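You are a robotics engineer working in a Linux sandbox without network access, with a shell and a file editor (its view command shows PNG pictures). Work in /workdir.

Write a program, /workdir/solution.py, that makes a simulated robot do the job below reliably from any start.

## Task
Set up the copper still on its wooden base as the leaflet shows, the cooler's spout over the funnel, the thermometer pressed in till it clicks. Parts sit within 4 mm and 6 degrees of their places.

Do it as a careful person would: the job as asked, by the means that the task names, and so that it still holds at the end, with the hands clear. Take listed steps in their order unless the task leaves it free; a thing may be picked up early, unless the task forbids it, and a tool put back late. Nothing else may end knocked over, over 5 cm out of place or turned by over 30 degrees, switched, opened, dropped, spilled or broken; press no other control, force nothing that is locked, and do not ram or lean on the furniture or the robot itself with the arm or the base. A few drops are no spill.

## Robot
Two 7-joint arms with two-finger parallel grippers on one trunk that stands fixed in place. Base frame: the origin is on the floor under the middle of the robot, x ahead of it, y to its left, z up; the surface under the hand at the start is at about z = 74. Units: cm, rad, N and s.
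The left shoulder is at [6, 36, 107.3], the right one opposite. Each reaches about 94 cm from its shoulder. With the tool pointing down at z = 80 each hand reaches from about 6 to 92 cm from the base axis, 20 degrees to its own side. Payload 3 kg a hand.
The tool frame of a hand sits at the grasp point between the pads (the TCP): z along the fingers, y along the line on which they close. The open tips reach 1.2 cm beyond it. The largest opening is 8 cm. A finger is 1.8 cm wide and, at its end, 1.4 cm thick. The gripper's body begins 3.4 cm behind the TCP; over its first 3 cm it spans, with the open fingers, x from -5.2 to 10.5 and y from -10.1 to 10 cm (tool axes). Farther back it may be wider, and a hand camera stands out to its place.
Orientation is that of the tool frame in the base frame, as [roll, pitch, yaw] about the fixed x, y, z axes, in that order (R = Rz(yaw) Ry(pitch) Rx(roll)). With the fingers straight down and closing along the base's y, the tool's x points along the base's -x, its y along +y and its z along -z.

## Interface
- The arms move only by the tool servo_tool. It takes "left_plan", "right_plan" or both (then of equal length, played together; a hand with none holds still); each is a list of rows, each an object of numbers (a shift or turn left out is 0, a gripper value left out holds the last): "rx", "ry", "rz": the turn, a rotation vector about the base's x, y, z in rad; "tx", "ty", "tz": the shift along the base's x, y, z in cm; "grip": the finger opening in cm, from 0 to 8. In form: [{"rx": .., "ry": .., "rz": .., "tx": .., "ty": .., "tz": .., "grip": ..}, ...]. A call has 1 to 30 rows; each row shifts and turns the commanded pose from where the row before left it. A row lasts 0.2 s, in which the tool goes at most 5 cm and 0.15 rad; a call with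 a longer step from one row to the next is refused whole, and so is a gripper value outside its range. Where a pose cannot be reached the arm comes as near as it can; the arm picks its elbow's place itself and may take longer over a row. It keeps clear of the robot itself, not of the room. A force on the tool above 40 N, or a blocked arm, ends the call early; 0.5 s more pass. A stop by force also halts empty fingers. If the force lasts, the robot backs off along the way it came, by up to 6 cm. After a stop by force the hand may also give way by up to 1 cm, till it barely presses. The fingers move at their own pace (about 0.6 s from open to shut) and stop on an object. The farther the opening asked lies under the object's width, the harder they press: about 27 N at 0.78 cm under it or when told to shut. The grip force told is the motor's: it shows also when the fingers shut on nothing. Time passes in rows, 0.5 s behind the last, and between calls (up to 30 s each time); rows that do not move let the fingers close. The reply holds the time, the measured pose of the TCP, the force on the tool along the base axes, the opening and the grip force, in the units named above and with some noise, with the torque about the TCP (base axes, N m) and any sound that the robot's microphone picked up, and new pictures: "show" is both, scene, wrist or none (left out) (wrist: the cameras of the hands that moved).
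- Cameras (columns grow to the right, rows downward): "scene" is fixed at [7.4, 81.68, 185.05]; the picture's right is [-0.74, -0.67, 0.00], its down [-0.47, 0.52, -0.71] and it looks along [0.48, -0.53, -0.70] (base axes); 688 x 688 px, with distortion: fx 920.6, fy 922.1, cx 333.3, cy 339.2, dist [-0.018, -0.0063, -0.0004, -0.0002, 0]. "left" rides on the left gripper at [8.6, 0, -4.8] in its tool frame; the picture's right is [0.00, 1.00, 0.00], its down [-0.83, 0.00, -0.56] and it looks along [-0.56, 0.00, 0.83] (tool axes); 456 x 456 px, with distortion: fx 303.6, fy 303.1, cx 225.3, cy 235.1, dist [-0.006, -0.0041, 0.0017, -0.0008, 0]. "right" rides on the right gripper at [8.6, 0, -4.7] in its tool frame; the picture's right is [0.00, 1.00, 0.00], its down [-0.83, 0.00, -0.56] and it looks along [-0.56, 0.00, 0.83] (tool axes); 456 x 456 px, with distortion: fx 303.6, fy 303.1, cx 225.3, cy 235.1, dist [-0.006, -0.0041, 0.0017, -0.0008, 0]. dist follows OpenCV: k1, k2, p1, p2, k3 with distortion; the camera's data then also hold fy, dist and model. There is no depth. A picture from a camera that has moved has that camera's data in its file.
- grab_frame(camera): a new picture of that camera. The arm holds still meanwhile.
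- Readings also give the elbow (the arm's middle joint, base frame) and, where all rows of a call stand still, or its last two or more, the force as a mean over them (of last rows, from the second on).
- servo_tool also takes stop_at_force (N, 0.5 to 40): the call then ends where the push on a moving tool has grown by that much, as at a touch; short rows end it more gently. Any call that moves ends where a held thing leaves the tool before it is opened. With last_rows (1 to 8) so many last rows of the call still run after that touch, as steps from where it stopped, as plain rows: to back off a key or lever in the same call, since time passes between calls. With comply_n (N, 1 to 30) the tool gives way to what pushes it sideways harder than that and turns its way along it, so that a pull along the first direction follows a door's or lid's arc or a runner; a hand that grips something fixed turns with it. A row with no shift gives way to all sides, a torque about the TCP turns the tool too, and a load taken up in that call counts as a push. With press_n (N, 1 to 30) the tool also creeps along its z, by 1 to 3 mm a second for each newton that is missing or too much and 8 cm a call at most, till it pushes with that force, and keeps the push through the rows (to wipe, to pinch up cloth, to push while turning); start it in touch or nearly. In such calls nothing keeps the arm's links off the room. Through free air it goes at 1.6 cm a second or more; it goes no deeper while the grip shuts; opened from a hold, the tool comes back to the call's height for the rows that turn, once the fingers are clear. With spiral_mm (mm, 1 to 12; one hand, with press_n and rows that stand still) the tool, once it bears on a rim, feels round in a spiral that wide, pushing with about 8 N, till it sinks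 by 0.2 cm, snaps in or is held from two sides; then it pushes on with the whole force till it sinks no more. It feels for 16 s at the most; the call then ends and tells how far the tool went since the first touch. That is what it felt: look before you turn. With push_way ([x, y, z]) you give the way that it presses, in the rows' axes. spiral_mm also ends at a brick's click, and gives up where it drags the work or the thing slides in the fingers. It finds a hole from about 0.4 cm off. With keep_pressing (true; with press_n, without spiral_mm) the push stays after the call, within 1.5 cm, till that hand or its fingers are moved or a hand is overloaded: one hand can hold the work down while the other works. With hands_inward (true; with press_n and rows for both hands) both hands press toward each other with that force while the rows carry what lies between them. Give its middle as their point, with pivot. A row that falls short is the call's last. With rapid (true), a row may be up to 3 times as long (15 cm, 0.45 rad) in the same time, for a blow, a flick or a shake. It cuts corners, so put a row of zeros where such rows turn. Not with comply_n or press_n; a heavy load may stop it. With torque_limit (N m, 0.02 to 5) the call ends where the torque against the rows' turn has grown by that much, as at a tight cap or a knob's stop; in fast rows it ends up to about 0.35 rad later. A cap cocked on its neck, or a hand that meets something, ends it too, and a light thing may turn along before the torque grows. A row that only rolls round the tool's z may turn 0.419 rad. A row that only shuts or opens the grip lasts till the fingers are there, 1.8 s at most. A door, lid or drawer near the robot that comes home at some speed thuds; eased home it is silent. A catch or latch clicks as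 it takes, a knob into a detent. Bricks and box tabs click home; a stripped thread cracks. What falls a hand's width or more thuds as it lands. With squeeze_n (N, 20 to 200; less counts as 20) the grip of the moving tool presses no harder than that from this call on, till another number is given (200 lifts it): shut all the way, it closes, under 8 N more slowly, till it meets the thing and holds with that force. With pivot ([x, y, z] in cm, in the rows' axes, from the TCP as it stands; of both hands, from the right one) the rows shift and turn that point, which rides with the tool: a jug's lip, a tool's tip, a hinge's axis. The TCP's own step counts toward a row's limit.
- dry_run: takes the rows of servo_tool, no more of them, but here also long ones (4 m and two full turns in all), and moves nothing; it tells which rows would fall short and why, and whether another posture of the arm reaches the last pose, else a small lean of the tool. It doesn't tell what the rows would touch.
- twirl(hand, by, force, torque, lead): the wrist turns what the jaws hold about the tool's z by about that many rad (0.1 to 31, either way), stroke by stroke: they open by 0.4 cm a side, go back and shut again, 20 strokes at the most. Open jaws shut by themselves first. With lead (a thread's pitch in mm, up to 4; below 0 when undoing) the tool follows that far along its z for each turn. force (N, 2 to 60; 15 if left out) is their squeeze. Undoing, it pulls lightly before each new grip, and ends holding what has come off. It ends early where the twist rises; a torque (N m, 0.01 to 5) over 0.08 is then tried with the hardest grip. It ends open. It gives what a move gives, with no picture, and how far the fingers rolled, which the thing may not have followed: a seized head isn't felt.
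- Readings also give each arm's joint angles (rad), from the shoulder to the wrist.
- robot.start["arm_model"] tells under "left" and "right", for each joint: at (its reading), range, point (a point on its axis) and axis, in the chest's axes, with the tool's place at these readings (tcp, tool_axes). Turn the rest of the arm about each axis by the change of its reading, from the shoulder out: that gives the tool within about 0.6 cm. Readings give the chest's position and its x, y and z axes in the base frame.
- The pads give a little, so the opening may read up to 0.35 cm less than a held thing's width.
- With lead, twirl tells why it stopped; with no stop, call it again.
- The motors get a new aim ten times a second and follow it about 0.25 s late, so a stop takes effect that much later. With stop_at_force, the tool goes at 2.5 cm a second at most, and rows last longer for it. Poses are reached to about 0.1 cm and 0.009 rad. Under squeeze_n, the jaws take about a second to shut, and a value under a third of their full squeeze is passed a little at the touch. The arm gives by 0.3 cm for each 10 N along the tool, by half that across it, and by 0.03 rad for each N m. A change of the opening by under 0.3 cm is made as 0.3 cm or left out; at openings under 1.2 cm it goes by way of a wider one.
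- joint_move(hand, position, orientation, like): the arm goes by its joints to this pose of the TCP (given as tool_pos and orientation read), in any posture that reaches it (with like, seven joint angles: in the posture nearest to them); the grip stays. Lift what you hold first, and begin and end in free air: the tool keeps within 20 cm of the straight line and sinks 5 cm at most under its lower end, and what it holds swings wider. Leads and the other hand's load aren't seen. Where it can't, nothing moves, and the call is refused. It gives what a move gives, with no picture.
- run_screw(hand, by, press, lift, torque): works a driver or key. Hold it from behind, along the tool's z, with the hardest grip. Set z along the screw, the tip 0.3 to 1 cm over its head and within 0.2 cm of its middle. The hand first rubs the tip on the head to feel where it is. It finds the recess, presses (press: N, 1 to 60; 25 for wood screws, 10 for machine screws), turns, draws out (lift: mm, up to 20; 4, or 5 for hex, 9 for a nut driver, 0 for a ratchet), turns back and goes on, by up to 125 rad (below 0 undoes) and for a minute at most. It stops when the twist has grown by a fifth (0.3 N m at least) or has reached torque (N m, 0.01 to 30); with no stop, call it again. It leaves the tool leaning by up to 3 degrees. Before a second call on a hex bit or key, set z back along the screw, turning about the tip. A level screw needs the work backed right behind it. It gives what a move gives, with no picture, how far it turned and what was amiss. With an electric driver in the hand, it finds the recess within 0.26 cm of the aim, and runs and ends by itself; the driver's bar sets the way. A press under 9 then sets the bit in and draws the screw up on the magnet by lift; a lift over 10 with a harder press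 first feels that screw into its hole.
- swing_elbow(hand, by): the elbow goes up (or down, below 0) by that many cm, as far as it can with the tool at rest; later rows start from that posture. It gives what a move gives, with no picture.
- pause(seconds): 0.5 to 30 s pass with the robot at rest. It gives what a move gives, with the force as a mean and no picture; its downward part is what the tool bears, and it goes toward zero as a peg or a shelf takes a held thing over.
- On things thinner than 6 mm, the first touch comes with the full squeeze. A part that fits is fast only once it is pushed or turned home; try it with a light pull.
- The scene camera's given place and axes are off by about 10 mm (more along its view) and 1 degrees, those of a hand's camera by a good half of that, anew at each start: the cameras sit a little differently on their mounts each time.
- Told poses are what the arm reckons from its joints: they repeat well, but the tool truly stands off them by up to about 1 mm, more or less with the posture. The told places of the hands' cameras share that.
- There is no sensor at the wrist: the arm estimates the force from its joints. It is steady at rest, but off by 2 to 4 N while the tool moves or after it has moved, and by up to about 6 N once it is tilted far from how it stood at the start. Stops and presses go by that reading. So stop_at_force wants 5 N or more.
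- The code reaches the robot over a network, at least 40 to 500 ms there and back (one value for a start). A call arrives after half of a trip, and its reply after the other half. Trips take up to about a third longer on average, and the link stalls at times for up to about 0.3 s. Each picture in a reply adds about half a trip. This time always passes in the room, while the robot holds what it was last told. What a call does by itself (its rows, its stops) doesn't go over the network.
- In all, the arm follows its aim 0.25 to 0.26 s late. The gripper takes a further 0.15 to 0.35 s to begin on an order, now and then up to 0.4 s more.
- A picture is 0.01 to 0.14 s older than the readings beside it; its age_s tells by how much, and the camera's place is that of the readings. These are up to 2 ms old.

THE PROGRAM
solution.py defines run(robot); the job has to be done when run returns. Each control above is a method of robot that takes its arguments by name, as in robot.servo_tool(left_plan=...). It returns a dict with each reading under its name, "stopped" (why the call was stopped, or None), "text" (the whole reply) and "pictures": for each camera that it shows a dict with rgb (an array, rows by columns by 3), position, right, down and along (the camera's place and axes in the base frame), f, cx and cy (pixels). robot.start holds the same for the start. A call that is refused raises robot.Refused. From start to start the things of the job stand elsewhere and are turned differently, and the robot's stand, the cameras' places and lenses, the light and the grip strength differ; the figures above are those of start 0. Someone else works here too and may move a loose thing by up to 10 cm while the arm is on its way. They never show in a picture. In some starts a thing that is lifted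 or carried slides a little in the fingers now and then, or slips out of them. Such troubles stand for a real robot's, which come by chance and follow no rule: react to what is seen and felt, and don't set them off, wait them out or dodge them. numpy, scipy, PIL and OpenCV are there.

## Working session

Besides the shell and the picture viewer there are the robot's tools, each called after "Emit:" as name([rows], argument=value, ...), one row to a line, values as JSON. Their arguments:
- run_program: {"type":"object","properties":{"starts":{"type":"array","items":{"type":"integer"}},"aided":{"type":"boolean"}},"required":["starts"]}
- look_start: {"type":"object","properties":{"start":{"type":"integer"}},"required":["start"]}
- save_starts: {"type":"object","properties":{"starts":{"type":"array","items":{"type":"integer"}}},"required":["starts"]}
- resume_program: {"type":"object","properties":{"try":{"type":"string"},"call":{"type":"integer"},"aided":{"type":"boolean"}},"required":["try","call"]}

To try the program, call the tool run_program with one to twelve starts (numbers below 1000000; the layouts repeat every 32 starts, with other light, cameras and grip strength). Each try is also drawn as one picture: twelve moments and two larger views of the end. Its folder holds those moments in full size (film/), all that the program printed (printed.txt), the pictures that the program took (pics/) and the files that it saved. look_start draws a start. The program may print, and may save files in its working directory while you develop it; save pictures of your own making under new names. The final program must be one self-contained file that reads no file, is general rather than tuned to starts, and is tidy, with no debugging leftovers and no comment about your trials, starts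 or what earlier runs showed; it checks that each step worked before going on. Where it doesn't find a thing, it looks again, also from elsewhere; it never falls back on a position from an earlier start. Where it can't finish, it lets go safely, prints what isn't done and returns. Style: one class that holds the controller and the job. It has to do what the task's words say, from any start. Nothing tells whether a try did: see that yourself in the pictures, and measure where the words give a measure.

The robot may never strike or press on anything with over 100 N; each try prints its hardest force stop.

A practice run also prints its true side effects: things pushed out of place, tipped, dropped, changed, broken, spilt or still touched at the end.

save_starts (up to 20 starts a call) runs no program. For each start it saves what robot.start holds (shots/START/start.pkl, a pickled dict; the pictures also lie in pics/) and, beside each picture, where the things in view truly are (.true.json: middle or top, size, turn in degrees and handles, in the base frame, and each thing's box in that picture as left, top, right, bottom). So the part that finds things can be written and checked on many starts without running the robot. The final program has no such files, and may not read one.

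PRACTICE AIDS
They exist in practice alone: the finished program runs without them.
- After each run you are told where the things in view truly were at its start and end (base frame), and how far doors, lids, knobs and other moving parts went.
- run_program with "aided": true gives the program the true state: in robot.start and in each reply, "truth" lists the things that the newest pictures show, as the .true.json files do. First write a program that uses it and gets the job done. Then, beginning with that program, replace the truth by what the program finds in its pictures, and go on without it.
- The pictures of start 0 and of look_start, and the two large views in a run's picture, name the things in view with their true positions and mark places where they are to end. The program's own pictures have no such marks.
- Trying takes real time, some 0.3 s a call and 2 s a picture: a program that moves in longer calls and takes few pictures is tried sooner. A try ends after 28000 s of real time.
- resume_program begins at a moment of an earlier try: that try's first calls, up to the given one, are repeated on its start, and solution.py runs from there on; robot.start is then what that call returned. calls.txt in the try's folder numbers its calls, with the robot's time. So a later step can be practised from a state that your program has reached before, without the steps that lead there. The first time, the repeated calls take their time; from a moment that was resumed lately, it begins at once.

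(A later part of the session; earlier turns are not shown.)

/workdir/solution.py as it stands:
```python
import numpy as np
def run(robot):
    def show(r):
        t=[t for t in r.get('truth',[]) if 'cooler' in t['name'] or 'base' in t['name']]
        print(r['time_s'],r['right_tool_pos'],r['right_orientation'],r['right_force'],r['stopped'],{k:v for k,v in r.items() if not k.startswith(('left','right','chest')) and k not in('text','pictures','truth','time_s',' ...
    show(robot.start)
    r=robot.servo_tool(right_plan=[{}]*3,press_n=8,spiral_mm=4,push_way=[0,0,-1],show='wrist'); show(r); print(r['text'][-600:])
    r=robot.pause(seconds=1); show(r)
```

```bash
cd /workdir/dev && wc -l src/* && cat build.sh && cat src/10_head.py src/20_models.py src/25_job.py
```

```text
   70 src/10_head.py
  128 src/20_models.py
  112 src/25_job.py
  108 src/30_pictures.py
  365 src/40_class.py
   81 src/50_survey.py
  258 src/60_work.py
    3 src/90_run.py
 1125 total
#!/bin/bash
cd /workdir/dev
cat src/*.py > still.py
if [ -n "$1" ]; then cat still.py devwrap.py $1 > ../solution.py; else cp still.py ../solution.py; fi
"""Set up the copper still on its wooden base, in the order of the leaflet.

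Every thing has a small 3-D model. The hand cameras find it by colour, then fit the model's outline
to the edges in the pictures; the same fit calibrates the cameras. Units: cm, rad, N.
"""
from types import SimpleNamespace as Record

import cv2
import numpy as np
from scipy.optimize import least_squares
from scipy.spatial import cKDTree
from scipy.spatial.transform import Rotation


# ---------------------------------------------------------------- poses (4 x 4 matrices)

def pose(shift=(0, 0, 0), turn=(0, 0, 0)):
    T = np.eye(4)
    T[:3, :3] = cv2.Rodrigues(np.array(turn, float))[0]
    T[:3, 3] = shift
    return T


def spin(angle):
    return pose(turn=(0, 0, angle))


def inverse(T):
    out = np.eye(4)
    out[:3, :3] = T[:3, :3].T
    out[:3, 3] = -T[:3, :3].T @ T[:3, 3]
    return out


def apply(T, points):
    return np.asarray(points, float) @ T[:3, :3].T + T[:3, 3]


def raised(T, height):
    return pose((0, 0, height)) @ T


def backed(tool, distance):
    """A tool pose drawn back as nearly upward as the slot between its fingers allows."""
    back = tool.copy()
    back[..., :3, 3] += distance * unit([0, 0, 1] - tool[..., 2, 1:2] * tool[..., :3, 1])
    return back


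def difference(start, end):
    """The shift and the turn, about the base axes, that lead from one pose to another."""
    return end[:3, 3] - start[:3, 3], Rotation.from_matrix(end[:3, :3] @ start[:3, :3].T).as_rotvec()


def heading(T):
    return np.arctan2(T[1, 0], T[0, 0])


def lean(T):
    return np.arccos(np.clip(T[2, 2], -1, 1))


def wrap(angle, period=2 * np.pi):
    return (angle + period / 2) % period - period / 2


def unit(v):
    return v / (np.linalg.norm(v, axis=-1, keepdims=True) + 1e-12)


# ---------------------------------------------------------------- models of the things

def skin(rings, paints, crease=0.6):
    """Faces and edges of a surface through rings of points; one paint letter for each band."""
    count, sides = rings.shape[:2]
    paints = np.array(list(paints.ljust(count - 1, paints[-1])))
    onward = np.roll(rings, -1, axis=1)
    a, b, c, d = rings[:-1], onward[:-1], onward[1:], rings[1:]
    normal = unit(np.cross(c - a, d - b))
    beside = np.roll(normal, 1, axis=1)
    closed = np.allclose(rings[0], rings[-1])
    below = np.concatenate([normal[-1:] if closed else normal[:1], normal])
    above = np.concatenate([normal, normal[-1:]])
    sharp = (below * above).sum(-1) < np.cos(crease)
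    sharp[1:-1] |= (paints[1:] != paints[:-1])[:, None]
    last = count - closed

    def flat(*arrays):
        return np.concatenate([array.reshape(-1, *array.shape[2:]) for array in arrays])

    return dict(faces=flat(np.stack([a, b, c], 2), np.stack([a, c, d], 2)), normals=flat(normal, normal),
                paints=np.tile(np.repeat(paints, sides), 2),
                start=flat(rings[:last], a), end=flat(onward[:last], d),
                side1=flat(below[:last], beside), side2=flat(above[:last], normal),
                sharp=flat(sharp[:last], (beside * normal).sum(-1) < 0.2))


def circle(sides):
    """A polygon whose mean radius is 1."""
    angle = np.arange(sides) * 2 * np.pi / sides
    return np.array([np.cos(angle), np.sin(angle)]) * (1 + 3.3 / sides ** 2)


def lathe(profile, paints, at=(0, 0, 0)):
    """A body of revolution; its (radius, height) profile runs up the outside."""
    radius, height = np.array(profile, float).T
    cos, sin = circle(int(np.clip(8 * round(radius.max() + 1.7), 16, 48)))
    rings = np.stack([np.outer(radius, cos), np.outer(radius, sin), np.outer(height, np.ones_like(cos))], -1)
    return skin(rings + at, paints)


def tube(path, radius, paint, across, sides=12):
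    path = np.array(path, float)
    steps = unit(np.diff(path, axis=0))
    along = unit(np.r_[steps[:1], steps[1:] + steps[:-1], steps[-1:]])
    u = unit(np.cross(across, along))
    cos, sin = radius * circle(sides)[..., None]
    return skin(path[:, None] + u[:, None] * cos + np.cross(along, u)[:, None] * sin, paint, crease=2)


def box(low, high, paint, T=np.eye(4)):
    (x0, y0, z0), (x1, y1, z1) = low, high
    corners = np.array([[x0, y0], [x1, y0], [x1, y1], [x0, y1]])
    middle = np.tile(corners.mean(0), (4, 1))
    levels = (middle, z0), (corners, z0), (corners, z1), (middle, z1)
    return skin(apply(T, [np.c_[xy, np.full(4, z)] for xy, z in levels]), paint)


def solid(*pieces):
    """Joins pieces into one shape, with evenly spread points on its surface."""
    shape = Record(**{key: np.concatenate([piece[key] for piece in pieces]) for key in pieces[0]})
    a, b, c = shape.faces.transpose(1, 0, 2)
    area = np.linalg.norm(np.cross(b - a, c - a), axis=1) / 2
    random = np.random.default_rng(0)
    count = int(max(600, 5 * area.sum()))
    face = random.choice(len(area), count, p=area / area.sum())
    shape.spots = (shape.faces[face] * random.dirichlet((1, 1, 1), count)[..., None]).sum(1)
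    shape.spot_normals, shape.spot_paints = shape.normals[face], shape.paints[face]
    shape.faces, shape.normals = shape.faces[area > 1e-6], shape.normals[area > 1e-6]
    shape.middle = (shape.spots.min(0) + shape.spots.max(0)) / 2
    shape.radius = np.linalg.norm(shape.spots - shape.middle, axis=1).max()
    return shape


def helix(radius, pitch, top, angles):
    return np.c_[radius * np.cos(angles), radius * np.sin(angles), top + pitch * (angles - angles[-1]) / (2 * np.pi)]


# Paints: b brass, c copper, d dark wood, g green, k black, o light wood, s steel, t teal, u blue, w white.
COIL_TOP = lathe([(0.35, 8.49), (1.13, 9.08), (1.13, 11.19), (0.82, 11.19), (0.61, 10.97), (0.61, 9.4), (0, 9.4)],
                 "cbbbbc")
SOCKET = solid(COIL_TOP)
SHAPES = dict(
    base=solid(
        box((-14.96, -9.48, 0), (14.96, 9.48, 1.85), "d"),
        lathe([(4.2, 2), (4.2, 2.51), (2.45, 2.51), (2.45, 2)], "b", at=(-7.5, 3, 0)),
        lathe([(2.9, 2), (2.9, 2.48), (2.5, 2.48), (2.5, 2)], "b", at=(7.5, -5.5, 0)),
        lathe([(2.79, 2), (2.79, 2.43), (0.96, 3.18), (0.96, 9.13), (4.58, 9.13), (4.58, 10.5), (4.22, 10.5),
               (4.03, 10.16), (4.03, 9.5), (0, 9.5)], "k", at=(7.5, 3, 0))),
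    burner=solid(lathe([(0, 0), (2.39, 0), (2.39, 2.15), (0.69, 2.77), (0.69, 3.28), (0.38, 3.28), (0.38, 3.87),
                        (0, 3.87)], "bbbbbw")),
    stove=solid(
        lathe([(4.3, 0), (4.63, 0), (4.63, 1.19), (4.3, 1.19), (4.3, 0)], "k"),
        lathe([(4.3, 4.6), (4.63, 4.6), (4.63, 6.16), (4.3, 6.16), (4.3, 4.6)], "k"),
        *(box((4.34, -0.48, 1.1), (4.61, 0.48, 4.7), "k", spin(k * np.pi / 3)) for k in range(6))),
    pot=solid(lathe([(0, 0), (3.9, 0), (4.2, 0.3), (4.2, 0.8), (5.1, 1.35), (5.38, 2), (5.55, 2.7), (5.55, 3.4),
                     (5.47, 4.1), (5.14, 4.9), (4.69, 5.5), (4.12, 6.1), (3.3, 6.7), (2.45, 7.12), (2.45, 9.8),
                     (2.25, 9.8), (2.25, 6), (0, 6)], "c")),
    sieve=solid(lathe([(0, 0), (1.87, 0), (2.13, 0.33), (2.13, 4.02), (2.47, 4.02), (2.47, 4.32), (1.96, 4.32),
                       (0.59, 4.46), (0.59, 6.6), (0.39, 6.81), (0, 6.81)], "ssssssgs")),
    dome=solid(lathe([(0, 0), (2.87, 0), (2.87, 1.46), (3.43, 2.1), (3.78, 2.9), (3.73, 3.7), (3.26, 4.7), (2.13, 5.7),
                      (1.14, 6.47), (1.14, 8.6), (0.82, 8.6), (0.61, 8.4), (0.61, 6), (0, 6)], "ccccccccbbbc")),
    flask=solid(lathe([(0, 0), (2.39, 0), (2.39, 1.5), (1.1, 3.42), (1.1, 4.68), (0.74, 4.68), (0.74, 3), (0, 3)],
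                      "t")),
    funnel=solid(lathe([(0, 0), (0.45, 0), (0.68, 0.3), (0.68, 0.87), (1.92, 1.9), (1.92, 2.75), (1.95, 2.84),
                        (1.69, 2.84), (1.69, 2.02), (0, 1)], "sssssuus")),
    cooler=solid(
        lathe([(0, 0), (3.97, 0), (3.97, 8.49), (3.73, 8.49), (3.73, 0.3), (0, 0.3)], "c"),
        tube([(0, -3.9, 0.81), (0, -7.91, 0.74), (0, -8.51, 0.34)], 0.37, "b", across=(1, 0, 0))),
    coil=solid(
        tube(helix(3.21, 1.09, 6.25, np.linspace(-32, 0.3, 100)), 0.35, "c", across=(0, 0, 1), sides=8),
        tube([(3.08, 0.95, 6.25), (1.2, 2.02, 6.49), (0.24, 0.34, 7.11), (0, 0, 7.95), (0, 0, 8.7)], 0.35, "c",
             across=(1, -0.1, 0), sides=8),
        lathe([(3.52, 0), (3.52, 0.25), (2.74, 0.25), (2.74, 0), (3.52, 0)], "c"),
        COIL_TOP),
    pipe=solid(
        lathe([(0, 3.6), (0.38, 3.6), (0.55, 3.95), (0.55, 5), (1.04, 5), (1.04, 5.58), (0.77, 5.58), (0.77, 9.18),
               (0.44, 9.18), (0.27, 8.93), (0.27, 7), (0, 7)], "bbbbbbc", at=(-7.5, 0, 0)),
        lathe([(0, 0), (0.38, 0), (0.55, 0.35), (0.55, 1.4), (1.04, 1.4), (1.04, 1.98), (0, 1.98)], "b", at=(7.5, 0, 0)),
        tube([(-6.84, 0, 6.45), (-3.46, 0, 8.34), (1.57, 0, 7.78), (6.95, 0, 4.87), (7.5, 0, 3.78), (7.5, 0, 1.9)],
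             0.56, "c", across=(0, 1, 0))),
    thermometer=solid(lathe([(0, 0), (0.22, 0.3), (0.22, 2.1), (0.7, 2.1), (0.7, 3.07), (1.69, 3.07), (1.69, 4.27),
                             (1.48, 4.43), (0, 4.43)], "ssbbsssw")),
    holder=solid(box((-9.78, -3.18, 0), (-5.51, 3.18, 6.54), "o"), box((-5.51, -3.18, 0), (9.78, 3.18, 2.94), "o")),
    block=solid(box((-4.98, -2.49, 0), (4.98, 2.49, 2.96), "o")),
)


# Mean and spread of (log red/green, log blue/green, log brightness) against the table top.
COLOURS = dict(
    b=((0.25, -0.63, -0.55), (0.09, 0.20, 0.55)), c=((0.52, -0.48, -0.75), (0.14, 0.22, 0.70)),
    d=((0.24, -0.24, -0.65), (0.05, 0.07, 0.45)), g=((-0.16, -0.31, -0.80), (0.06, 0.10, 0.50)),
    k=((0.00, 0.00, -1.25), (0.07, 0.09, 0.38)), o=((0.20, -0.34, -0.40), (0.05, 0.09, 0.45)),
    s=((0.00, -0.04, -0.30), (0.06, 0.10, 0.45)), t=((-0.27, -0.04, -0.05), (0.11, 0.07, 0.50)),
    u=((0.00, 0.27, -0.55), (0.07, 0.13, 0.50)), w=((-0.02, 0.01, 0.30), (0.05, 0.06, 0.30)),
)

# What stands in what at the start.
RACKS = dict(holder=dict(pipe=pose((0, 0, 1.6))),
             block=dict(funnel=pose((2.7, 0, 1.9)), thermometer=pose((-2.7, 0, 0.88))))


def step(hand, on, seat, depth, grip, width, folds=0, wall=0.0):
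    """One step of the leaflet: the part sits at `seat` in the frame of the part `on`, `depth` below where it
    first touches. It is held at the height `grip`, where it is `width` thick: across its axis, or by its wall
    at the radius `wall`. It fits in `folds` turns about its axis (0: in any)."""
    return Record(hand=hand, on=on, seat=seat, depth=depth, grip=grip, width=width, folds=folds, wall=wall)


STEPS = dict(
    burner=step("left", "base", (-7.5, 3, 2.0), 0.6, 2.3, 4.72),
    stove=step("left", "base", (-7.5, 3, 2.0), 0.6, 5.6, 0.42, folds=6, wall=4.49),
    pot=step("left", "stove", (0, 0, 5.2), 1.0, 8.9, 4.9),
    sieve=step("left", "pot", (0, 0, 5.8), 4.0, 6.1, 1.1),
    dome=step("left", "pot", (0, 0, 8.9), 1.2, 7.9, 2.28),
    flask=step("left", "base", (7.5, -5.5, 2.0), 0.6, 4.6, 2.13),
    funnel=step("right", "flask", (0, 0, 3.6), 1.1, 2.7, 3.72),
    cooler=step("right", "base", (7.5, 3, 9.5), 1.0, 7.8, 0.38, folds=1, wall=3.87),
    coil=step("right", "cooler", (0, 0, 0.4), 8.1, 10.3, 2.24),
    pipe=step("right", "dome", (7.5, 0, 3.6), 1.4, 8.09, 1.1, folds=1),
    thermometer=step("left", "pipe", (-7.5, 0, 7.1), 2.1, 3.85, 3.31),
)
SUPPORTS = {name: [part.on] + ["coil"] * (name == "pipe") for name, part in STEPS.items()}
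LOOSE = "pot", "cooler", "stove", "holder", "block", "dome", "coil", "burner", "sieve", "flask"
KEYED = {"base": 1, "holder": 1, "block": 1, "pipe": 1, "cooler": 1, "stove": 6, "coil": 1}


# ---------------------------------------------------------------- the robot

DOWN = np.diag([-1.0, 1, -1, 1])
SHOULDERS = dict(left=np.array([6, 36, 107.3]), right=np.array([6, -36, 107.3]))
OTHER = dict(left="right", right="left")
UPPER_ARM, FOREARM, WRIST_OFFSET, WRIST_TO_TCP = 32.66, 39.28, 8.8, 20.7
FULL_STRETCH = 71.6
GAPE = 1.6
TABLE_HEIGHT = 74.0
WORK_AREA = (48, 104), (-48, 58)

FINGER = solid(box((-1.05, -0.05, -1.1), (1.05, 1.6, 1.35), "k"), box((-1.3, 0.6, -4), (1.3, 2.7, -0.3), "w"))
PALM = solid(box((-2.8, -10.3, -11), (2.8, 10.3, -3.4), "w"), box((-5.3, -5.3, -30), (5.3, 5.3, -11), "w"))

# Balls (x, y, z, radius) that cover the hand and, from its pad outward, a finger.
HAND_BALLS = np.array(
    [(x, y, -4.8, 1.35) for x in (-0.9, 0.9) for y in np.linspace(-8.8, 8.8, 13)]
    + [(0, y, -8, 2.9) for y in np.linspace(-7.4, 7.4, 7)]
    + [(-3.7, y, z, 1.6) for y in (-0.8, 0.8) for z in (-5, -7)]
    + [(9, 0, -5.6, 2.3), (6, 0, -8.2, 1.3), (0, 0, -14, 5.2), (0, 0, -20, 5.5), (0, 0, -26, 6)])
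FINGER_BALLS = np.array([(-0.35, 0.7, 0.5, 0.72), (0.35, 0.7, 0.5, 0.72), (-0.35, 0.8, -0.6, 0.8),
                         (0.35, 0.8, -0.6, 0.8), (0, 1.3, -2.2, 1.3)])


def finger_balls(opening):
    one = FINGER_BALLS + [0, opening / 2, 0, 0]
    return np.r_[one, one * [1, -1, 1, 1]]


def tool_pose(point, yaw=0.0, tilt=0.0):
    """Fingers down, leaning by `tilt` so that they point away along the direction `yaw`."""
    return pose(point, (0, 0, yaw)) @ pose(turn=(0, -tilt, 0)) @ DOWN


def posture(hand, tools):
    """For tool poses: the distance from shoulder to wrist, the wrist's roll, and how far it is bent back."""
    z = tools[..., :3, 2]
    flange = tools[..., :3, 3] - WRIST_TO_TCP * z - SHOULDERS[hand]
    outward = unit(flange * [1, 1, 0])
    forward = unit(outward - (outward * z).sum(-1, keepdims=True) * z)
    across = flange - (flange * z).sum(-1, keepdims=True) * z
    far = np.linalg.norm(flange, axis=-1, keepdims=True) > 70
    wrist = flange - WRIST_OFFSET * np.where(far, unit(across), forward)
    stretch = np.linalg.norm(wrist, axis=-1)
    roll = np.arctan2((forward * tools[..., :3, 1]).sum(-1), -(forward * tools[..., :3, 0]).sum(-1))
    opening = np.clip((FOREARM ** 2 + stretch ** 2 - UPPER_ARM ** 2) / (2 * FOREARM * stretch), -1, 1)
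    slope = np.arccos(opening) - np.arcsin(wrist[..., 2] / stretch) + 0.21
    return stretch, roll, slope - np.arctan2(-z[..., 2], (z * outward).sum(-1))




def grips_for(name):
    """Tool poses in a part's frame, by kind of grip and by turn about its axis, and how awkward each kind is."""
    part = STEPS[name]
    if name == "pipe":
        kinds = [(roll, pitch, side) for roll in np.arange(-0.7, 0.71, 0.1) for pitch in np.arange(0, 0.61, 0.1)
                 for side in (0, np.pi)]
        tube_frame = pose((-1, 0, part.grip), (0, 0.115, 0))
        grips = [[tube_frame @ pose(turn=(roll, 0, 0)) @ tool_pose((0, 0, 0), side, pitch)] for roll, pitch, side in kinds]
        return np.array(grips), np.array([2 * roll ** 2 + 2 * pitch ** 2 for roll, pitch, _ in kinds])
    kinds = [(tilt, side) for tilt in np.arange(0, 1.0, 0.08) for side in {part.wall, -part.wall}]
    grips = [[spin(turn) @ tool_pose((0, side, part.grip), 0, tilt) for turn in np.arange(36) * np.pi / 18]
             for tilt, side in kinds]
    return np.array(grips), np.array([3 * tilt ** 2 for tilt, _ in kinds])


class GiveUp(Exception):
    """The job can't be finished."""


class Slipped(Exception):
    """The part has left the fingers."""
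```

```bash
cd /workdir/dev && cat src/30_pictures.py src/40_class.py
```

```text
# ---------------------------------------------------------------- pictures

DIRECTIONS = 8


def camera_pose(picture):
    T = pose(picture["position"])
    T[:3, :3] = Rotation.from_matrix(np.array([picture[k] for k in ("right", "down", "along")]).T).as_matrix()
    return T


def make_view(picture):
    """An undistorted picture with its colour gradients."""
    lens = np.array([[picture["f"], 0, picture["cx"]], [0, picture.get("fy", picture["f"]), picture["cy"]], [0, 0, 1]])
    distortion = np.array(picture.get("dist", np.zeros(5)), float)
    rgb = cv2.undistort(np.ascontiguousarray(picture["rgb"]), lens, distortion)
    lab = cv2.cvtColor(rgb.astype(np.float32) / 255, cv2.COLOR_RGB2Lab) * np.float32([1, 1.3, 1.3])
    lab = cv2.GaussianBlur(lab, (0, 0), 0.7)
    gx, gy = cv2.Scharr(lab, -1, 1, 0, scale=1 / 32), cv2.Scharr(lab, -1, 0, 1, scale=1 / 32)
    return Record(rgb=rgb, focal=np.diag(lens)[:2], centre=lens[:2, 2], size=np.array(rgb.shape[1::-1]), gx=gx, gy=gy)


def project(view, points):
    return points[..., :2] / np.maximum(points[..., 2:], 0.1) * view.focal + view.centre


def inside(view, pixels):
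    return ((pixels > 4) & (pixels < view.size - 5)).all(-1)


def sample(image, pixels):
    """The image at a 2-D array of pixels."""
    return cv2.remap(image, pixels.astype(np.float32), None, cv2.INTER_LINEAR)


def unhidden(points, bodies):
    """Which points no body hides; the points and the (shape, pose) pairs are in the camera's frame."""
    clear = np.ones(len(points), bool)
    if not len(points):
        return clear
    rays = points[:, :2] / points[:, 2:]
    for shape, T in bodies:
        middle = apply(T, shape.middle)
        nearest = np.clip(points @ middle / (points ** 2).sum(1), 0, 1)[:, None] * points
        behind = np.flatnonzero(clear & (np.linalg.norm(nearest - middle, axis=1) < shape.radius + 0.3))
        if not len(behind):
            continue
        facing = ((inverse(T)[:3, 3] - shape.faces[:, 0]) * shape.normals).sum(1) > 1e-3
        faces = apply(T, shape.faces[facing])
        flat = faces[..., :2] / np.maximum(faces[..., 2:], 1e-3)
        faces = faces[(flat.max(1) > rays[behind].min(0)).all(1) & (flat.min(1) < rays[behind].max(0)).all(1)]
        dual = np.cross(faces[:, [1, 2, 0]], faces[:, [2, 0, 1]])
        dual /= (dual[:, 0] * faces[:, 0]).sum(1)[:, None, None] + 1e-12
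        u, v, w = np.einsum("fki,pi->kfp", dual.astype(np.float32), points[behind].astype(np.float32), optimize=True)
        clear[behind] = ~((u > 0) & (v > 0) & (w > 0) & (u + v + w > 1 + 0.15 / points[behind, 2])).any(0)
    return clear


def contour(view, shape, T, spacing):
    """Evenly spaced points on the silhouette and creases of a shape that is posed in the camera's frame, and the
    normals of these lines in the picture."""
    to_eye = inverse(T)[:3, 3] - shape.start
    front1, front2 = (to_eye * shape.side1).sum(1) > 0, (to_eye * shape.side2).sum(1) > 0
    drawn = np.flatnonzero((front1 != front2) | (shape.sharp & front1))
    a, b = apply(T, shape.start[drawn]), apply(T, shape.end[drawn])
    stroke = project(view, b) - project(view, a)
    length = np.linalg.norm(stroke, axis=1) * (np.minimum(a[:, 2], b[:, 2]) > 1.5)
    total = np.cumsum(length)
    marks = np.arange(spacing / 2, length.sum() - 1e-6, spacing)
    edge = np.searchsorted(total, marks)
    points = b[edge] + ((total[edge] - marks) / length[edge])[:, None] * (a - b)[edge]
    return points, unit(stroke[edge])[:, ::-1] * [1, -1]


def showing(view, points, normals, T, screens):
    """The part of a contour that is in the picture and not hidden, with its points in the frame T."""
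    keep = np.flatnonzero(inside(view, project(view, points)))
    keep = keep[unhidden(points[keep], screens)]
    return Record(points=apply(inverse(T), points[keep]), pixels=project(view, points[keep]), normals=normals[keep])


def edge_merit(gx, gy, normals):
    """How strong a colour gradient is along the normals, and how much (0 to 1) it looks like an edge across them."""
    nx, ny = normals[..., :1], normals[..., 1:]
    across = np.linalg.norm(gx * nx + gy * ny, axis=-1)
    merit = np.maximum(across - 1.5 * np.linalg.norm(gx * ny - gy * nx, axis=-1) - 0.4, 0)
    return across, merit / (merit + 2)


def edge_strength(view, pixels, normals, smear=(0,)):
    normals = normals.astype(np.float32)
    gx, gy = (np.mean([sample(g, pixels + shift * normals[..., ::-1] * [1, -1]) for shift in smear], axis=0)
              for g in (view.gx, view.gy))
    return edge_merit(gx, gy, normals)


def match(view, line, reach):
    """For each point of an outline: the offset along its normal to the likeliest edge, and that edge's merit."""
    offsets = np.arange(-reach - 0.5, reach + 0.51, 0.5)
    normals = line.normals[:, None]
    strength, merit = edge_strength(view, line.pixels[:, None] + offsets[:, None] * normals, normals, (-1.2, 0, 1.2))
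    before, here, after = strength[:, :-2], strength[:, 1:-1], strength[:, 2:]
    merit = merit[:, 1:-1] * (here >= before) * (here > after)
    best = np.arange(len(merit)), (merit * np.exp(-(offsets[1:-1] / reach) ** 2)).argmax(1)
    fraction = (before[best] - after[best]) / np.minimum(before[best] - 2 * here[best] + after[best], -1e-6)
    return offsets[1:-1][best[1]] + 0.25 * np.clip(fraction, -1, 1), merit[best]


def paint_maps(view, white):
    """How much (0 to 1) each pixel looks like each paint, given the table's colour in this picture."""
    colour = np.log(cv2.GaussianBlur(view.rgb.astype(np.float32), (0, 0), 0.8) + 4) - white
    tone = np.dstack([colour[..., 0] - colour[..., 1], colour[..., 2] - colour[..., 1], colour.mean(-1)])
    return {paint: np.float32((1 + (((tone - mean) / spread) ** 2).sum(-1) / 8) ** -3)
            for paint, (mean, spread) in COLOURS.items()}


def edge_maps(view):
    """For each direction: how much an edge that runs across it passes near a pixel, less the clutter there."""
    maps = []
    for angle in np.arange(DIRECTIONS) * np.pi / DIRECTIONS:
        merit = edge_merit(view.gx, view.gy, np.float32([np.cos(angle), np.sin(angle)]))[1]
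        maps.append(cv2.GaussianBlur(cv2.dilate(merit, np.ones((5, 5))), (0, 0), 1.0))
    return maps - np.mean(maps, axis=0)


def probes(view, shape, T):
    """Points of a shape, posed in the camera's frame, and for each the cue (edge direction or paint) due there."""
    points, normals = contour(view, shape, T, spacing=2.5 + 0.6 * shape.radius)
    direction = np.round(np.arctan2(normals[:, 1], normals[:, 0]) * DIRECTIONS / np.pi).astype(int) % DIRECTIONS
    spots = apply(T, shape.spots[:80])
    facing = (shape.spot_normals[:80] @ T[:3, :3].T * unit(spots)).sum(1) < -0.3
    paint = DIRECTIONS + np.searchsorted(list(COLOURS), shape.spot_paints[:80][facing])
    return np.r_[points, spots[facing]], np.r_[direction, paint]


class StillBuilder:
    """The controller and the job."""

    def __init__(self, robot):
        self.robot = robot
        self.now = dict(robot.start)
        self.camera = {hand: inverse(self.tool(hand)) @ camera_pose(robot.start["pictures"][hand]) for hand in OTHER}
        self.mount = {hand: np.eye(4) for hand in OTHER}
        self.table = TABLE_HEIGHT
        self.at = {}
        self.leaflet = np.zeros((1, 3))
        self.held = None
        self.done = []

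    # ------------------------------------------------------------ moving

    def tool(self, hand):
        T = pose(self.now[hand + "_tool_pos"])
        T[:3, :3] = Rotation.from_euler("xyz", self.now[hand + "_orientation"]).as_matrix()
        return T

    def opening(self, hand):
        return self.now[hand + "_gripper_width"]

    def servo(self, hand, rows, **options):
        """Plays the rows; tells whether all of them ran."""
        reply = self.robot.servo_tool(**{hand + "_plan": rows}, **options)
        self.now.update(reply)
        if self.held:
            self.at[self.held.name] = self.tool(self.held.hand) @ self.held.grip
        return not reply["stopped"] and "out of reach" not in reply["text"]

    def move(self, hand, *goals, stride=4.0, grip=None, **options):
        """Goes through the goals in straight lines; tells whether the hand got there."""
        rows = []
        for start, goal in zip((self.tool(hand), *goals), goals):
            shift, turn = difference(start, goal)
            count = int(np.ceil(max(np.linalg.norm(shift) / stride, np.linalg.norm(turn) / 0.14, 0.01)))
            row = dict(zip(("tx", "ty", "tz", "rx", "ry", "rz"), map(float, np.r_[shift, turn] / count)))
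            rows += [row] * count + [{}]
        if grip is not None:
            rows[0] = dict(rows[0], grip=float(grip))
        while rows and self.servo(hand, rows[:30], **options):
            rows = rows[30:]
        return not rows and self.near(hand, goals[-1])

    def near(self, hand, goal):
        shift, turn = difference(self.tool(hand), goal)
        return np.linalg.norm(shift) < 0.5 and np.linalg.norm(turn) < 0.05

    def set_grip(self, hand, opening, **options):
        self.servo(hand, [{"grip": float(opening)}], **options)

    def reachable(self, hand, T, limit=FULL_STRETCH - 0.6):
        """The pose, drawn toward the shoulder as far as the arm's length asks for."""
        inward = pose(-0.3 * unit((T[:3, 3] - SHOULDERS[hand]) * [1, 1, 0]))
        for _ in range(100):
            if posture(hand, T)[0] < limit:
                break
            T = inward @ T
        return T

    def obstacles(self, but=()):
        points = [apply(T, SHAPES[name].spots) for name, T in self.at.items() if name not in but]
        return cKDTree(np.concatenate([self.leaflet, *points]))

    @staticmethod
    def clearance(tools, balls, obstacles):
        """For each tool pose, the least distance (up to 3 cm) between its balls and the obstacles."""
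        centres = np.einsum("nij,bj->nbi", tools[:, :3, :3], balls[:, :3]) + tools[:, None, :3, 3]
        gaps = np.empty(centres.shape[:2])
        for radius in set(balls[:, 3]):
            alike = balls[:, 3] == radius
            gaps[:, alike] = obstacles.query(centres[:, alike], distance_upper_bound=radius + 3)[0] - radius
        return np.minimum(gaps, centres[..., 2] - balls[:, 3] - TABLE_HEIGHT).min(1).clip(max=3)

    def travel(self, hand, goal, grip=None):
        """Goes up, across and down to the goal, no higher than the hand and its load need to pass everything."""
        start = self.tool(hand)
        balls = np.r_[HAND_BALLS, finger_balls(self.opening(hand)), finger_balls(grip or self.opening(hand))]
        load = self.held if self.held and self.held.hand == hand else None
        if load:
            spots = apply(load.grip, SHAPES[load.name].spots[:300])
            balls = np.r_[balls, np.c_[spots, np.full(len(spots), 0.2)]]
        obstacles = self.obstacles(but=[load.name] if load else [])
        for level in min(start[2, 3], goal[2, 3]) + np.arange(0, 40, 1.5):
            corners = [self.reachable(hand, raised(T, level - T[2, 3])) if level > T[2, 3] else T
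                       for T in (start, goal)]
            shift, turn = difference(*corners)
            if np.linalg.norm(turn) > 2:
                corners.insert(1, self.reachable(hand, tool_pose(corners[0][:3, 3] + shift / 2, tilt=0.3)))
            way = np.array([pose(a[:3, 3] + share * shift, share * turn) @ pose(-a[:3, 3]) @ a
                            for a, b in zip(corners, corners[1:]) for shift, turn in [difference(a, b)]
                            for share in np.linspace(0, 1, 30)])
            if self.clearance(way, balls, obstacles).min() > 1.6:
                break
        goals = [T for T in corners if T is not start and T is not goal] + [goal]
        return self.move(hand, *goals, stride=3.0 if load else 4.5, grip=grip)

    def park(self, hand):
        side = np.sign(SHOULDERS[hand][1])
        rest = tool_pose((48, 42 * side, self.table + 30))
        if not self.near(hand, rest):
            self.travel(hand, rest, grip=8)

    def viewpoint(self, hand, point, distance, yaw, tilt):
        """The tool pose whose camera looks at the point from that distance."""
        T = tool_pose((0, 0, 0), yaw, tilt)
        return self.reachable(hand, pose(point - apply(T @ self.camera[hand], (0, 0, distance))) @ T)

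    # ------------------------------------------------------------ seeing

    def look(self, hand):
        view = make_view(self.robot.grab_frame(camera=hand)["pictures"][hand])
        view.hand, view.paints, view.edges = hand, None, None
        view.tool = self.tool(hand)
        view.told = view.tool @ self.camera[hand]
        view.robot = [(PALM, self.tool(OTHER[hand]))]
        for each, tool in ((hand, view.tool), (OTHER[hand], self.tool(OTHER[hand]))):
            view.robot += [(FINGER, tool @ spin(turn) @ pose((0, self.opening(each) / 2, 0))) for turn in (0, np.pi)]
        view.slack = np.eye(4)
        return view

    def from_camera(self, view):
        """What takes the base frame into the view's camera frame."""
        return inverse(view.told @ self.mount[view.hand] @ view.slack)

    def screens(self, view, but=()):
        """The bodies that may hide something in this view, in the camera's frame."""
        into = self.from_camera(view)
        things = [(SHAPES[name], T) for name, T in self.at.items() if name not in but]
        return [(shape, into @ T) for shape, T in view.robot + things]

    def trace(self, view, name, spacing=4.0):
        """What shows of a thing's outline. Of the part in the hand it is the one seen when it was taken."""
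        T, screens = self.from_camera(view) @ self.at[name], self.screens(view, [name])
        if self.held and self.held.name == name:
            return showing(view, apply(T, self.held.outline.points), self.held.outline.normals, T, screens)
        shape = SOCKET if name == "coil" and name in self.done else SHAPES[name]
        return showing(view, *contour(view, shape, T, spacing), T, [*screens, (shape, T)])

    def paints(self, view):
        if view.paints is None:
            top = np.stack(np.meshgrid(*(np.arange(low + 6, high - 4, 1.5) for low, high in WORK_AREA), self.table), -1)
            top = apply(self.from_camera(view), top.reshape(-1, 3))
            top = top[inside(view, project(view, top))]
            top = top[unhidden(top, self.screens(view))]
            image = np.log(view.rgb.astype(np.float32) + 4)
            colours = sample(image, project(view, top)[:, None])[:, 0] if len(top) > 20 else image.reshape(-1, 3)
            grey = np.ptp(colours, axis=1) < max(0.22, np.percentile(np.ptp(colours, axis=1), 10))
            view.paints = paint_maps(view, np.median(colours[grey], axis=0))
        return view.paints

    def evidence(self, views, name):
        """How well the views bear out a thing's pose: its share of outline on edges, the match of its colours,
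        and the length of outline in view (in samples)."""
        hits, colours = [], []
        shape = SHAPES[name]
        for view in views:
            line = self.trace(view, name)
            if len(line.pixels) < 8:
                continue
            offset, merit = match(view, line, 1.5)
            hits.append((np.abs(offset) < 1.2) & (merit > 0.15))
            T = self.from_camera(view) @ self.at[name]
            spots = apply(T, shape.spots[:500])
            facing = (shape.spot_normals[:500] @ T[:3, :3].T * unit(spots)).sum(1) < -0.25
            seen = np.flatnonzero(facing & inside(view, project(view, spots)))
            seen = seen[unhidden(spots[seen], self.screens(view))]
            for paint in set(shape.spot_paints[seen]):
                pixels = project(view, spots[seen[shape.spot_paints[seen] == paint]])
                colours.append(sample(self.paints(view)[paint], pixels[:, None])[:, 0])
        if not colours:
            return Record(edges=0.0, colour=0.0, count=0)
        hits = np.concatenate(hits)
        return Record(edges=hits.mean(), colour=np.concatenate(colours).mean(), count=len(hits))

    def scan(self, views, names, frame, *axes):
        """Moves the things together, on a grid of shifts and turns in `frame`, to where their outlines fit best."""
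        grid = np.stack(np.meshgrid(*axes), -1).reshape(-1, 6)
        moves = np.tile(np.eye(4), (len(grid), 1, 1))
        moves[:, :3, :3], moves[:, :3, 3] = Rotation.from_rotvec(grid[:, 3:]).as_matrix(), grid[:, :3]
        moves = frame @ moves @ inverse(frame)
        score = -1e-3 * np.abs(grid).sum(1)
        for view in views:
            for name in names:
                line = self.trace(view, name, spacing=7)
                some = slice(0, None, len(line.points) // 160 + 1)
                points = apply(self.at[name], line.points[some])
                for k in range(0, len(grid) if len(points) else 0, 500):
                    into = self.from_camera(view) @ moves[k:k + 500]
                    pixels = project(view, points @ into[:, :3, :3].transpose(0, 2, 1) + into[:, None, :3, 3])
                    score[k:k + 500] += edge_strength(view, pixels, line.normals[None, some])[1].sum(1) * some.step
        for name in names:
            self.at[name] = moves[score.argmax()] @ self.at[name]

    def fit(self, views, freedom, reaches=(3, 2, 1.5), mount=0.0):
        """Robust least squares of outlines against edges. `freedom` gives for each thing a frame and how far
        (six standard deviations) it may shift and turn in it; `mount` lets the camera's mounting change, too."""
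        names, hand = list(freedom), views[0].hand
        cameras = np.outer([0.03 * (len(views) > 1)] * len(views) + [mount], [1, 1, 1, 0.02, 0.02, 0.02])
        spread = np.r_[[freedom[name][1] for name in names], cameras].ravel() + 1e-5
        before, mounted = {name: self.at[name] for name in names}, self.mount[hand]
        total = np.zeros(len(spread))
        for view in views:
            view.slack = np.eye(4)
        for reach in reaches:
            slopes, offsets, merits = [np.zeros((0, len(spread)))], [[]], [[]]
            for j, view in enumerate(views):
                into = self.from_camera(view)
                for i, name in enumerate(names):
                    line = self.trace(view, name)
                    if len(line.points) < 5:
                        continue
                    points = apply(into @ self.at[name], line.points)
                    pull = line.normals * view.focal / points[:, 2:]
                    pull = np.c_[pull, -(pull * points[:, :2]).sum(1) / points[:, 2]]
                    frame = into @ freedom[name][0]
                    own = pull @ frame[:3, :3]
                    slope = np.zeros((len(points), len(spread) // 6, 6))
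                    slope[:, i] = np.c_[own, np.cross(apply(inverse(frame), points), own)]
                    slope[:, len(names) + j] = slope[:, -1] = -np.c_[pull, np.cross(points, pull)]
                    slopes.append(slope.reshape(len(points), -1))
                    offset, merit = match(view, line, reach)
                    offsets.append(offset)
                    merits.append(merit)
            slope, offset, merit = np.concatenate(slopes) * spread, np.concatenate(offsets), np.concatenate(merits)
            change = np.zeros(len(spread))
            for _ in range(6):
                weight = merit / (1 + ((offset - slope @ change) / (0.3 * reach)) ** 2)
                change = np.linalg.solve(slope.T * weight @ slope + np.eye(len(spread)),
                                         slope.T @ (weight * offset) - total / spread)
            total += change * spread
            steps = [pose(x[:3], x[3:]) for x in total.reshape(-1, 6)]
            for name, moved in zip(names, steps):
                self.at[name] = freedom[name][0] @ moved @ inverse(freedom[name][0]) @ before[name]
            for view, moved in zip(views, steps[len(names):]):
                view.slack = moved
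            self.mount[hand] = mounted @ steps[-1]

    def standing(self, name, shift=1.0, rise=0.0):
        """The freedom of a thing that stands upright."""
        return pose(self.at[name][:3, 3]), (shift, shift, rise, 0, 0, 0.2 * (name in KEYED))

    def snap_to(self, views, names, span, pitch=0.2, turn=0.0):
        """Finds things that stand together within `span` and `turn` of where they are thought to be."""
        shifts = np.arange(-span, span + 1e-6, pitch)
        turns = np.arange(-turn, turn + 1e-6, pitch / SHAPES[names[0]].radius) if turn else 0
        self.scan(views, names, pose(self.at[names[0]][:3, 3]), shifts, shifts, 0, 0, 0, turns)
        self.fit(views, {name: self.standing(name) for name in names})

    def find_turn(self, views, name):
        """Finds which way a round thing with a spout, posts or a winding is turned."""
        if name not in ("cooler", "stove", "coil"):
            return
        start, scores = self.at[name], {}
        for turn in np.arange(0, 2 * np.pi / KEYED[name], 0.07):
            scores[turn] = 0
            for view in views:
                T = self.from_camera(view) @ start @ spin(turn)
                line = showing(view, *contour(view, SHAPES[name], T, 2.5), T, [(SHAPES[name], T)])
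                if len(line.pixels):
                    scores[turn] += (edge_strength(view, line.pixels[None], line.normals[None])[1] - 0.2).sum()
        self.at[name] = start @ spin(max(scores, key=scores.get))
        self.fit(views, {name: self.standing(name)})

    def cues(self, view):
        """A stack of maps, one for each edge direction and each paint, blank where known things are; the last map
        tells where it isn't blank."""
        free = np.ones(view.rgb.shape[:2], np.uint8)
        free[2:-2, 2:-2] = 0
        for shape, T in self.screens(view):
            faces = apply(T, shape.faces[((inverse(T)[:3, 3] - shape.faces[:, 0]) * shape.normals).sum(1) > 0])
            for corners in project(view, faces[faces[..., 2].min(1) > 1]).round().astype(np.int32):
                cv2.fillConvexPoly(free, corners, 1)
        free = 1 - cv2.dilate(free, np.ones((5, 5)))
        if view.edges is None:
            view.edges = edge_maps(view)
        return np.array([*view.edges, *self.paints(view).values(), np.ones_like(free)], np.float32) * free

    def candidates(self, views, members, yaws, count, pitch=0.6):
        """The places on the table where edges and colours suit a group of (name, relative pose) best."""
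        grid = np.stack(np.meshgrid(*(np.arange(*ends, pitch) for ends in WORK_AREA), self.table), -1).reshape(-1, 3)
        cues, first = [self.cues(view) for view in views], SHAPES[members[0][0]]
        main = DIRECTIONS + np.argmax([(first.spot_paints == paint).sum() for paint in COLOURS])
        painted = np.zeros(len(grid), bool)
        for view, maps in zip(views, cues):
            pixels = project(view, apply(self.from_camera(view), grid + [0, 0, 2]))
            painted |= sample(cv2.blur(maps[main], (int(7 * first.radius),) * 2), pixels[:, None])[:, 0] > 0.06
        grid = grid[painted]
        tiles = np.floor(grid[:, 0] / 12) + 100 * np.floor(grid[:, 1] / 12)
        sums = np.zeros((4, len(yaws), len(grid)))
        for view, maps in zip(views, cues):
            into = self.from_camera(view)
            places = apply(into, grid)
            for tile in set(tiles[inside(view, project(view, places))]):
                cells = np.flatnonzero(tiles == tile)
                shifts = np.float32(places[cells] - places[cells].mean(0))[:, None]
                for k, yaw in enumerate(yaws):
                    points, kinds = map(np.concatenate, zip(*(
                        probes(view, SHAPES[name], into @ pose(grid[cells].mean(0), (0, 0, yaw)) @ T)
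                        for name, T in members)))
                    pixels = project(view, np.float32(points) + shifts).round().astype(int)
                    column, row = np.clip(pixels, 0, view.size - 1).transpose(2, 0, 1)
                    sorts = np.float32([kinds < DIRECTIONS, kinds >= DIRECTIONS])
                    sums[:, k, cells] += np.r_[sorts @ maps[kinds, row, column].T, sorts @ maps[-1, row, column].T]
        edges, colour = sums[:2] / (sums[2:] + 25)
        score, found = np.maximum(edges, 0) * (np.minimum(colour, 0.5) + 0.05), []
        while len(found) < count and score.max(initial=0) > 0.02:
            k, best = np.unravel_index(score.argmax(), score.shape)
            found.append(pose(grid[best], (0, 0, yaws[k])))
            score[np.ix_(np.abs(wrap(yaws - yaws[k])) < 0.5, np.linalg.norm(grid - grid[best], axis=1) < 2)] = 0
        return found

    def search(self, views, name):
        """Looks for a thing, with what it holds, all over the table; tells whether it was found."""
        members = [(name, np.eye(4))] + [item for item in RACKS.get(name, {}).items() if item[0] not in self.done]
        names = [each for each, _ in members]
        for each in names:
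            self.at.pop(each, None)
        swept = name in ("base", *RACKS)
        yaws = np.arange(-np.pi, np.pi, 1 / SHAPES[name].radius) if swept else np.zeros(1)
        best, places = 0, {}
        for T in self.candidates(views, members, yaws, count=3):
            self.at.update({each: T @ relative for each, relative in members})
            self.snap_to(views, names, span=0.8, turn=0.08 * swept)
            for each in names:
                self.find_turn(views, each)
            proof = [self.evidence(views, each) for each in names]
            score = np.mean([p.edges * min(p.colour, 0.4) / 0.4 * min(p.count / 40, 1) for p in proof])
            if score > best:
                best, places = score, {each: self.at[each] for each in names}
        for each in names:
            self.at.pop(each, None)
        self.score = best
        if best > 0.4:
            self.at.update(places)
        return best > 0.4
```

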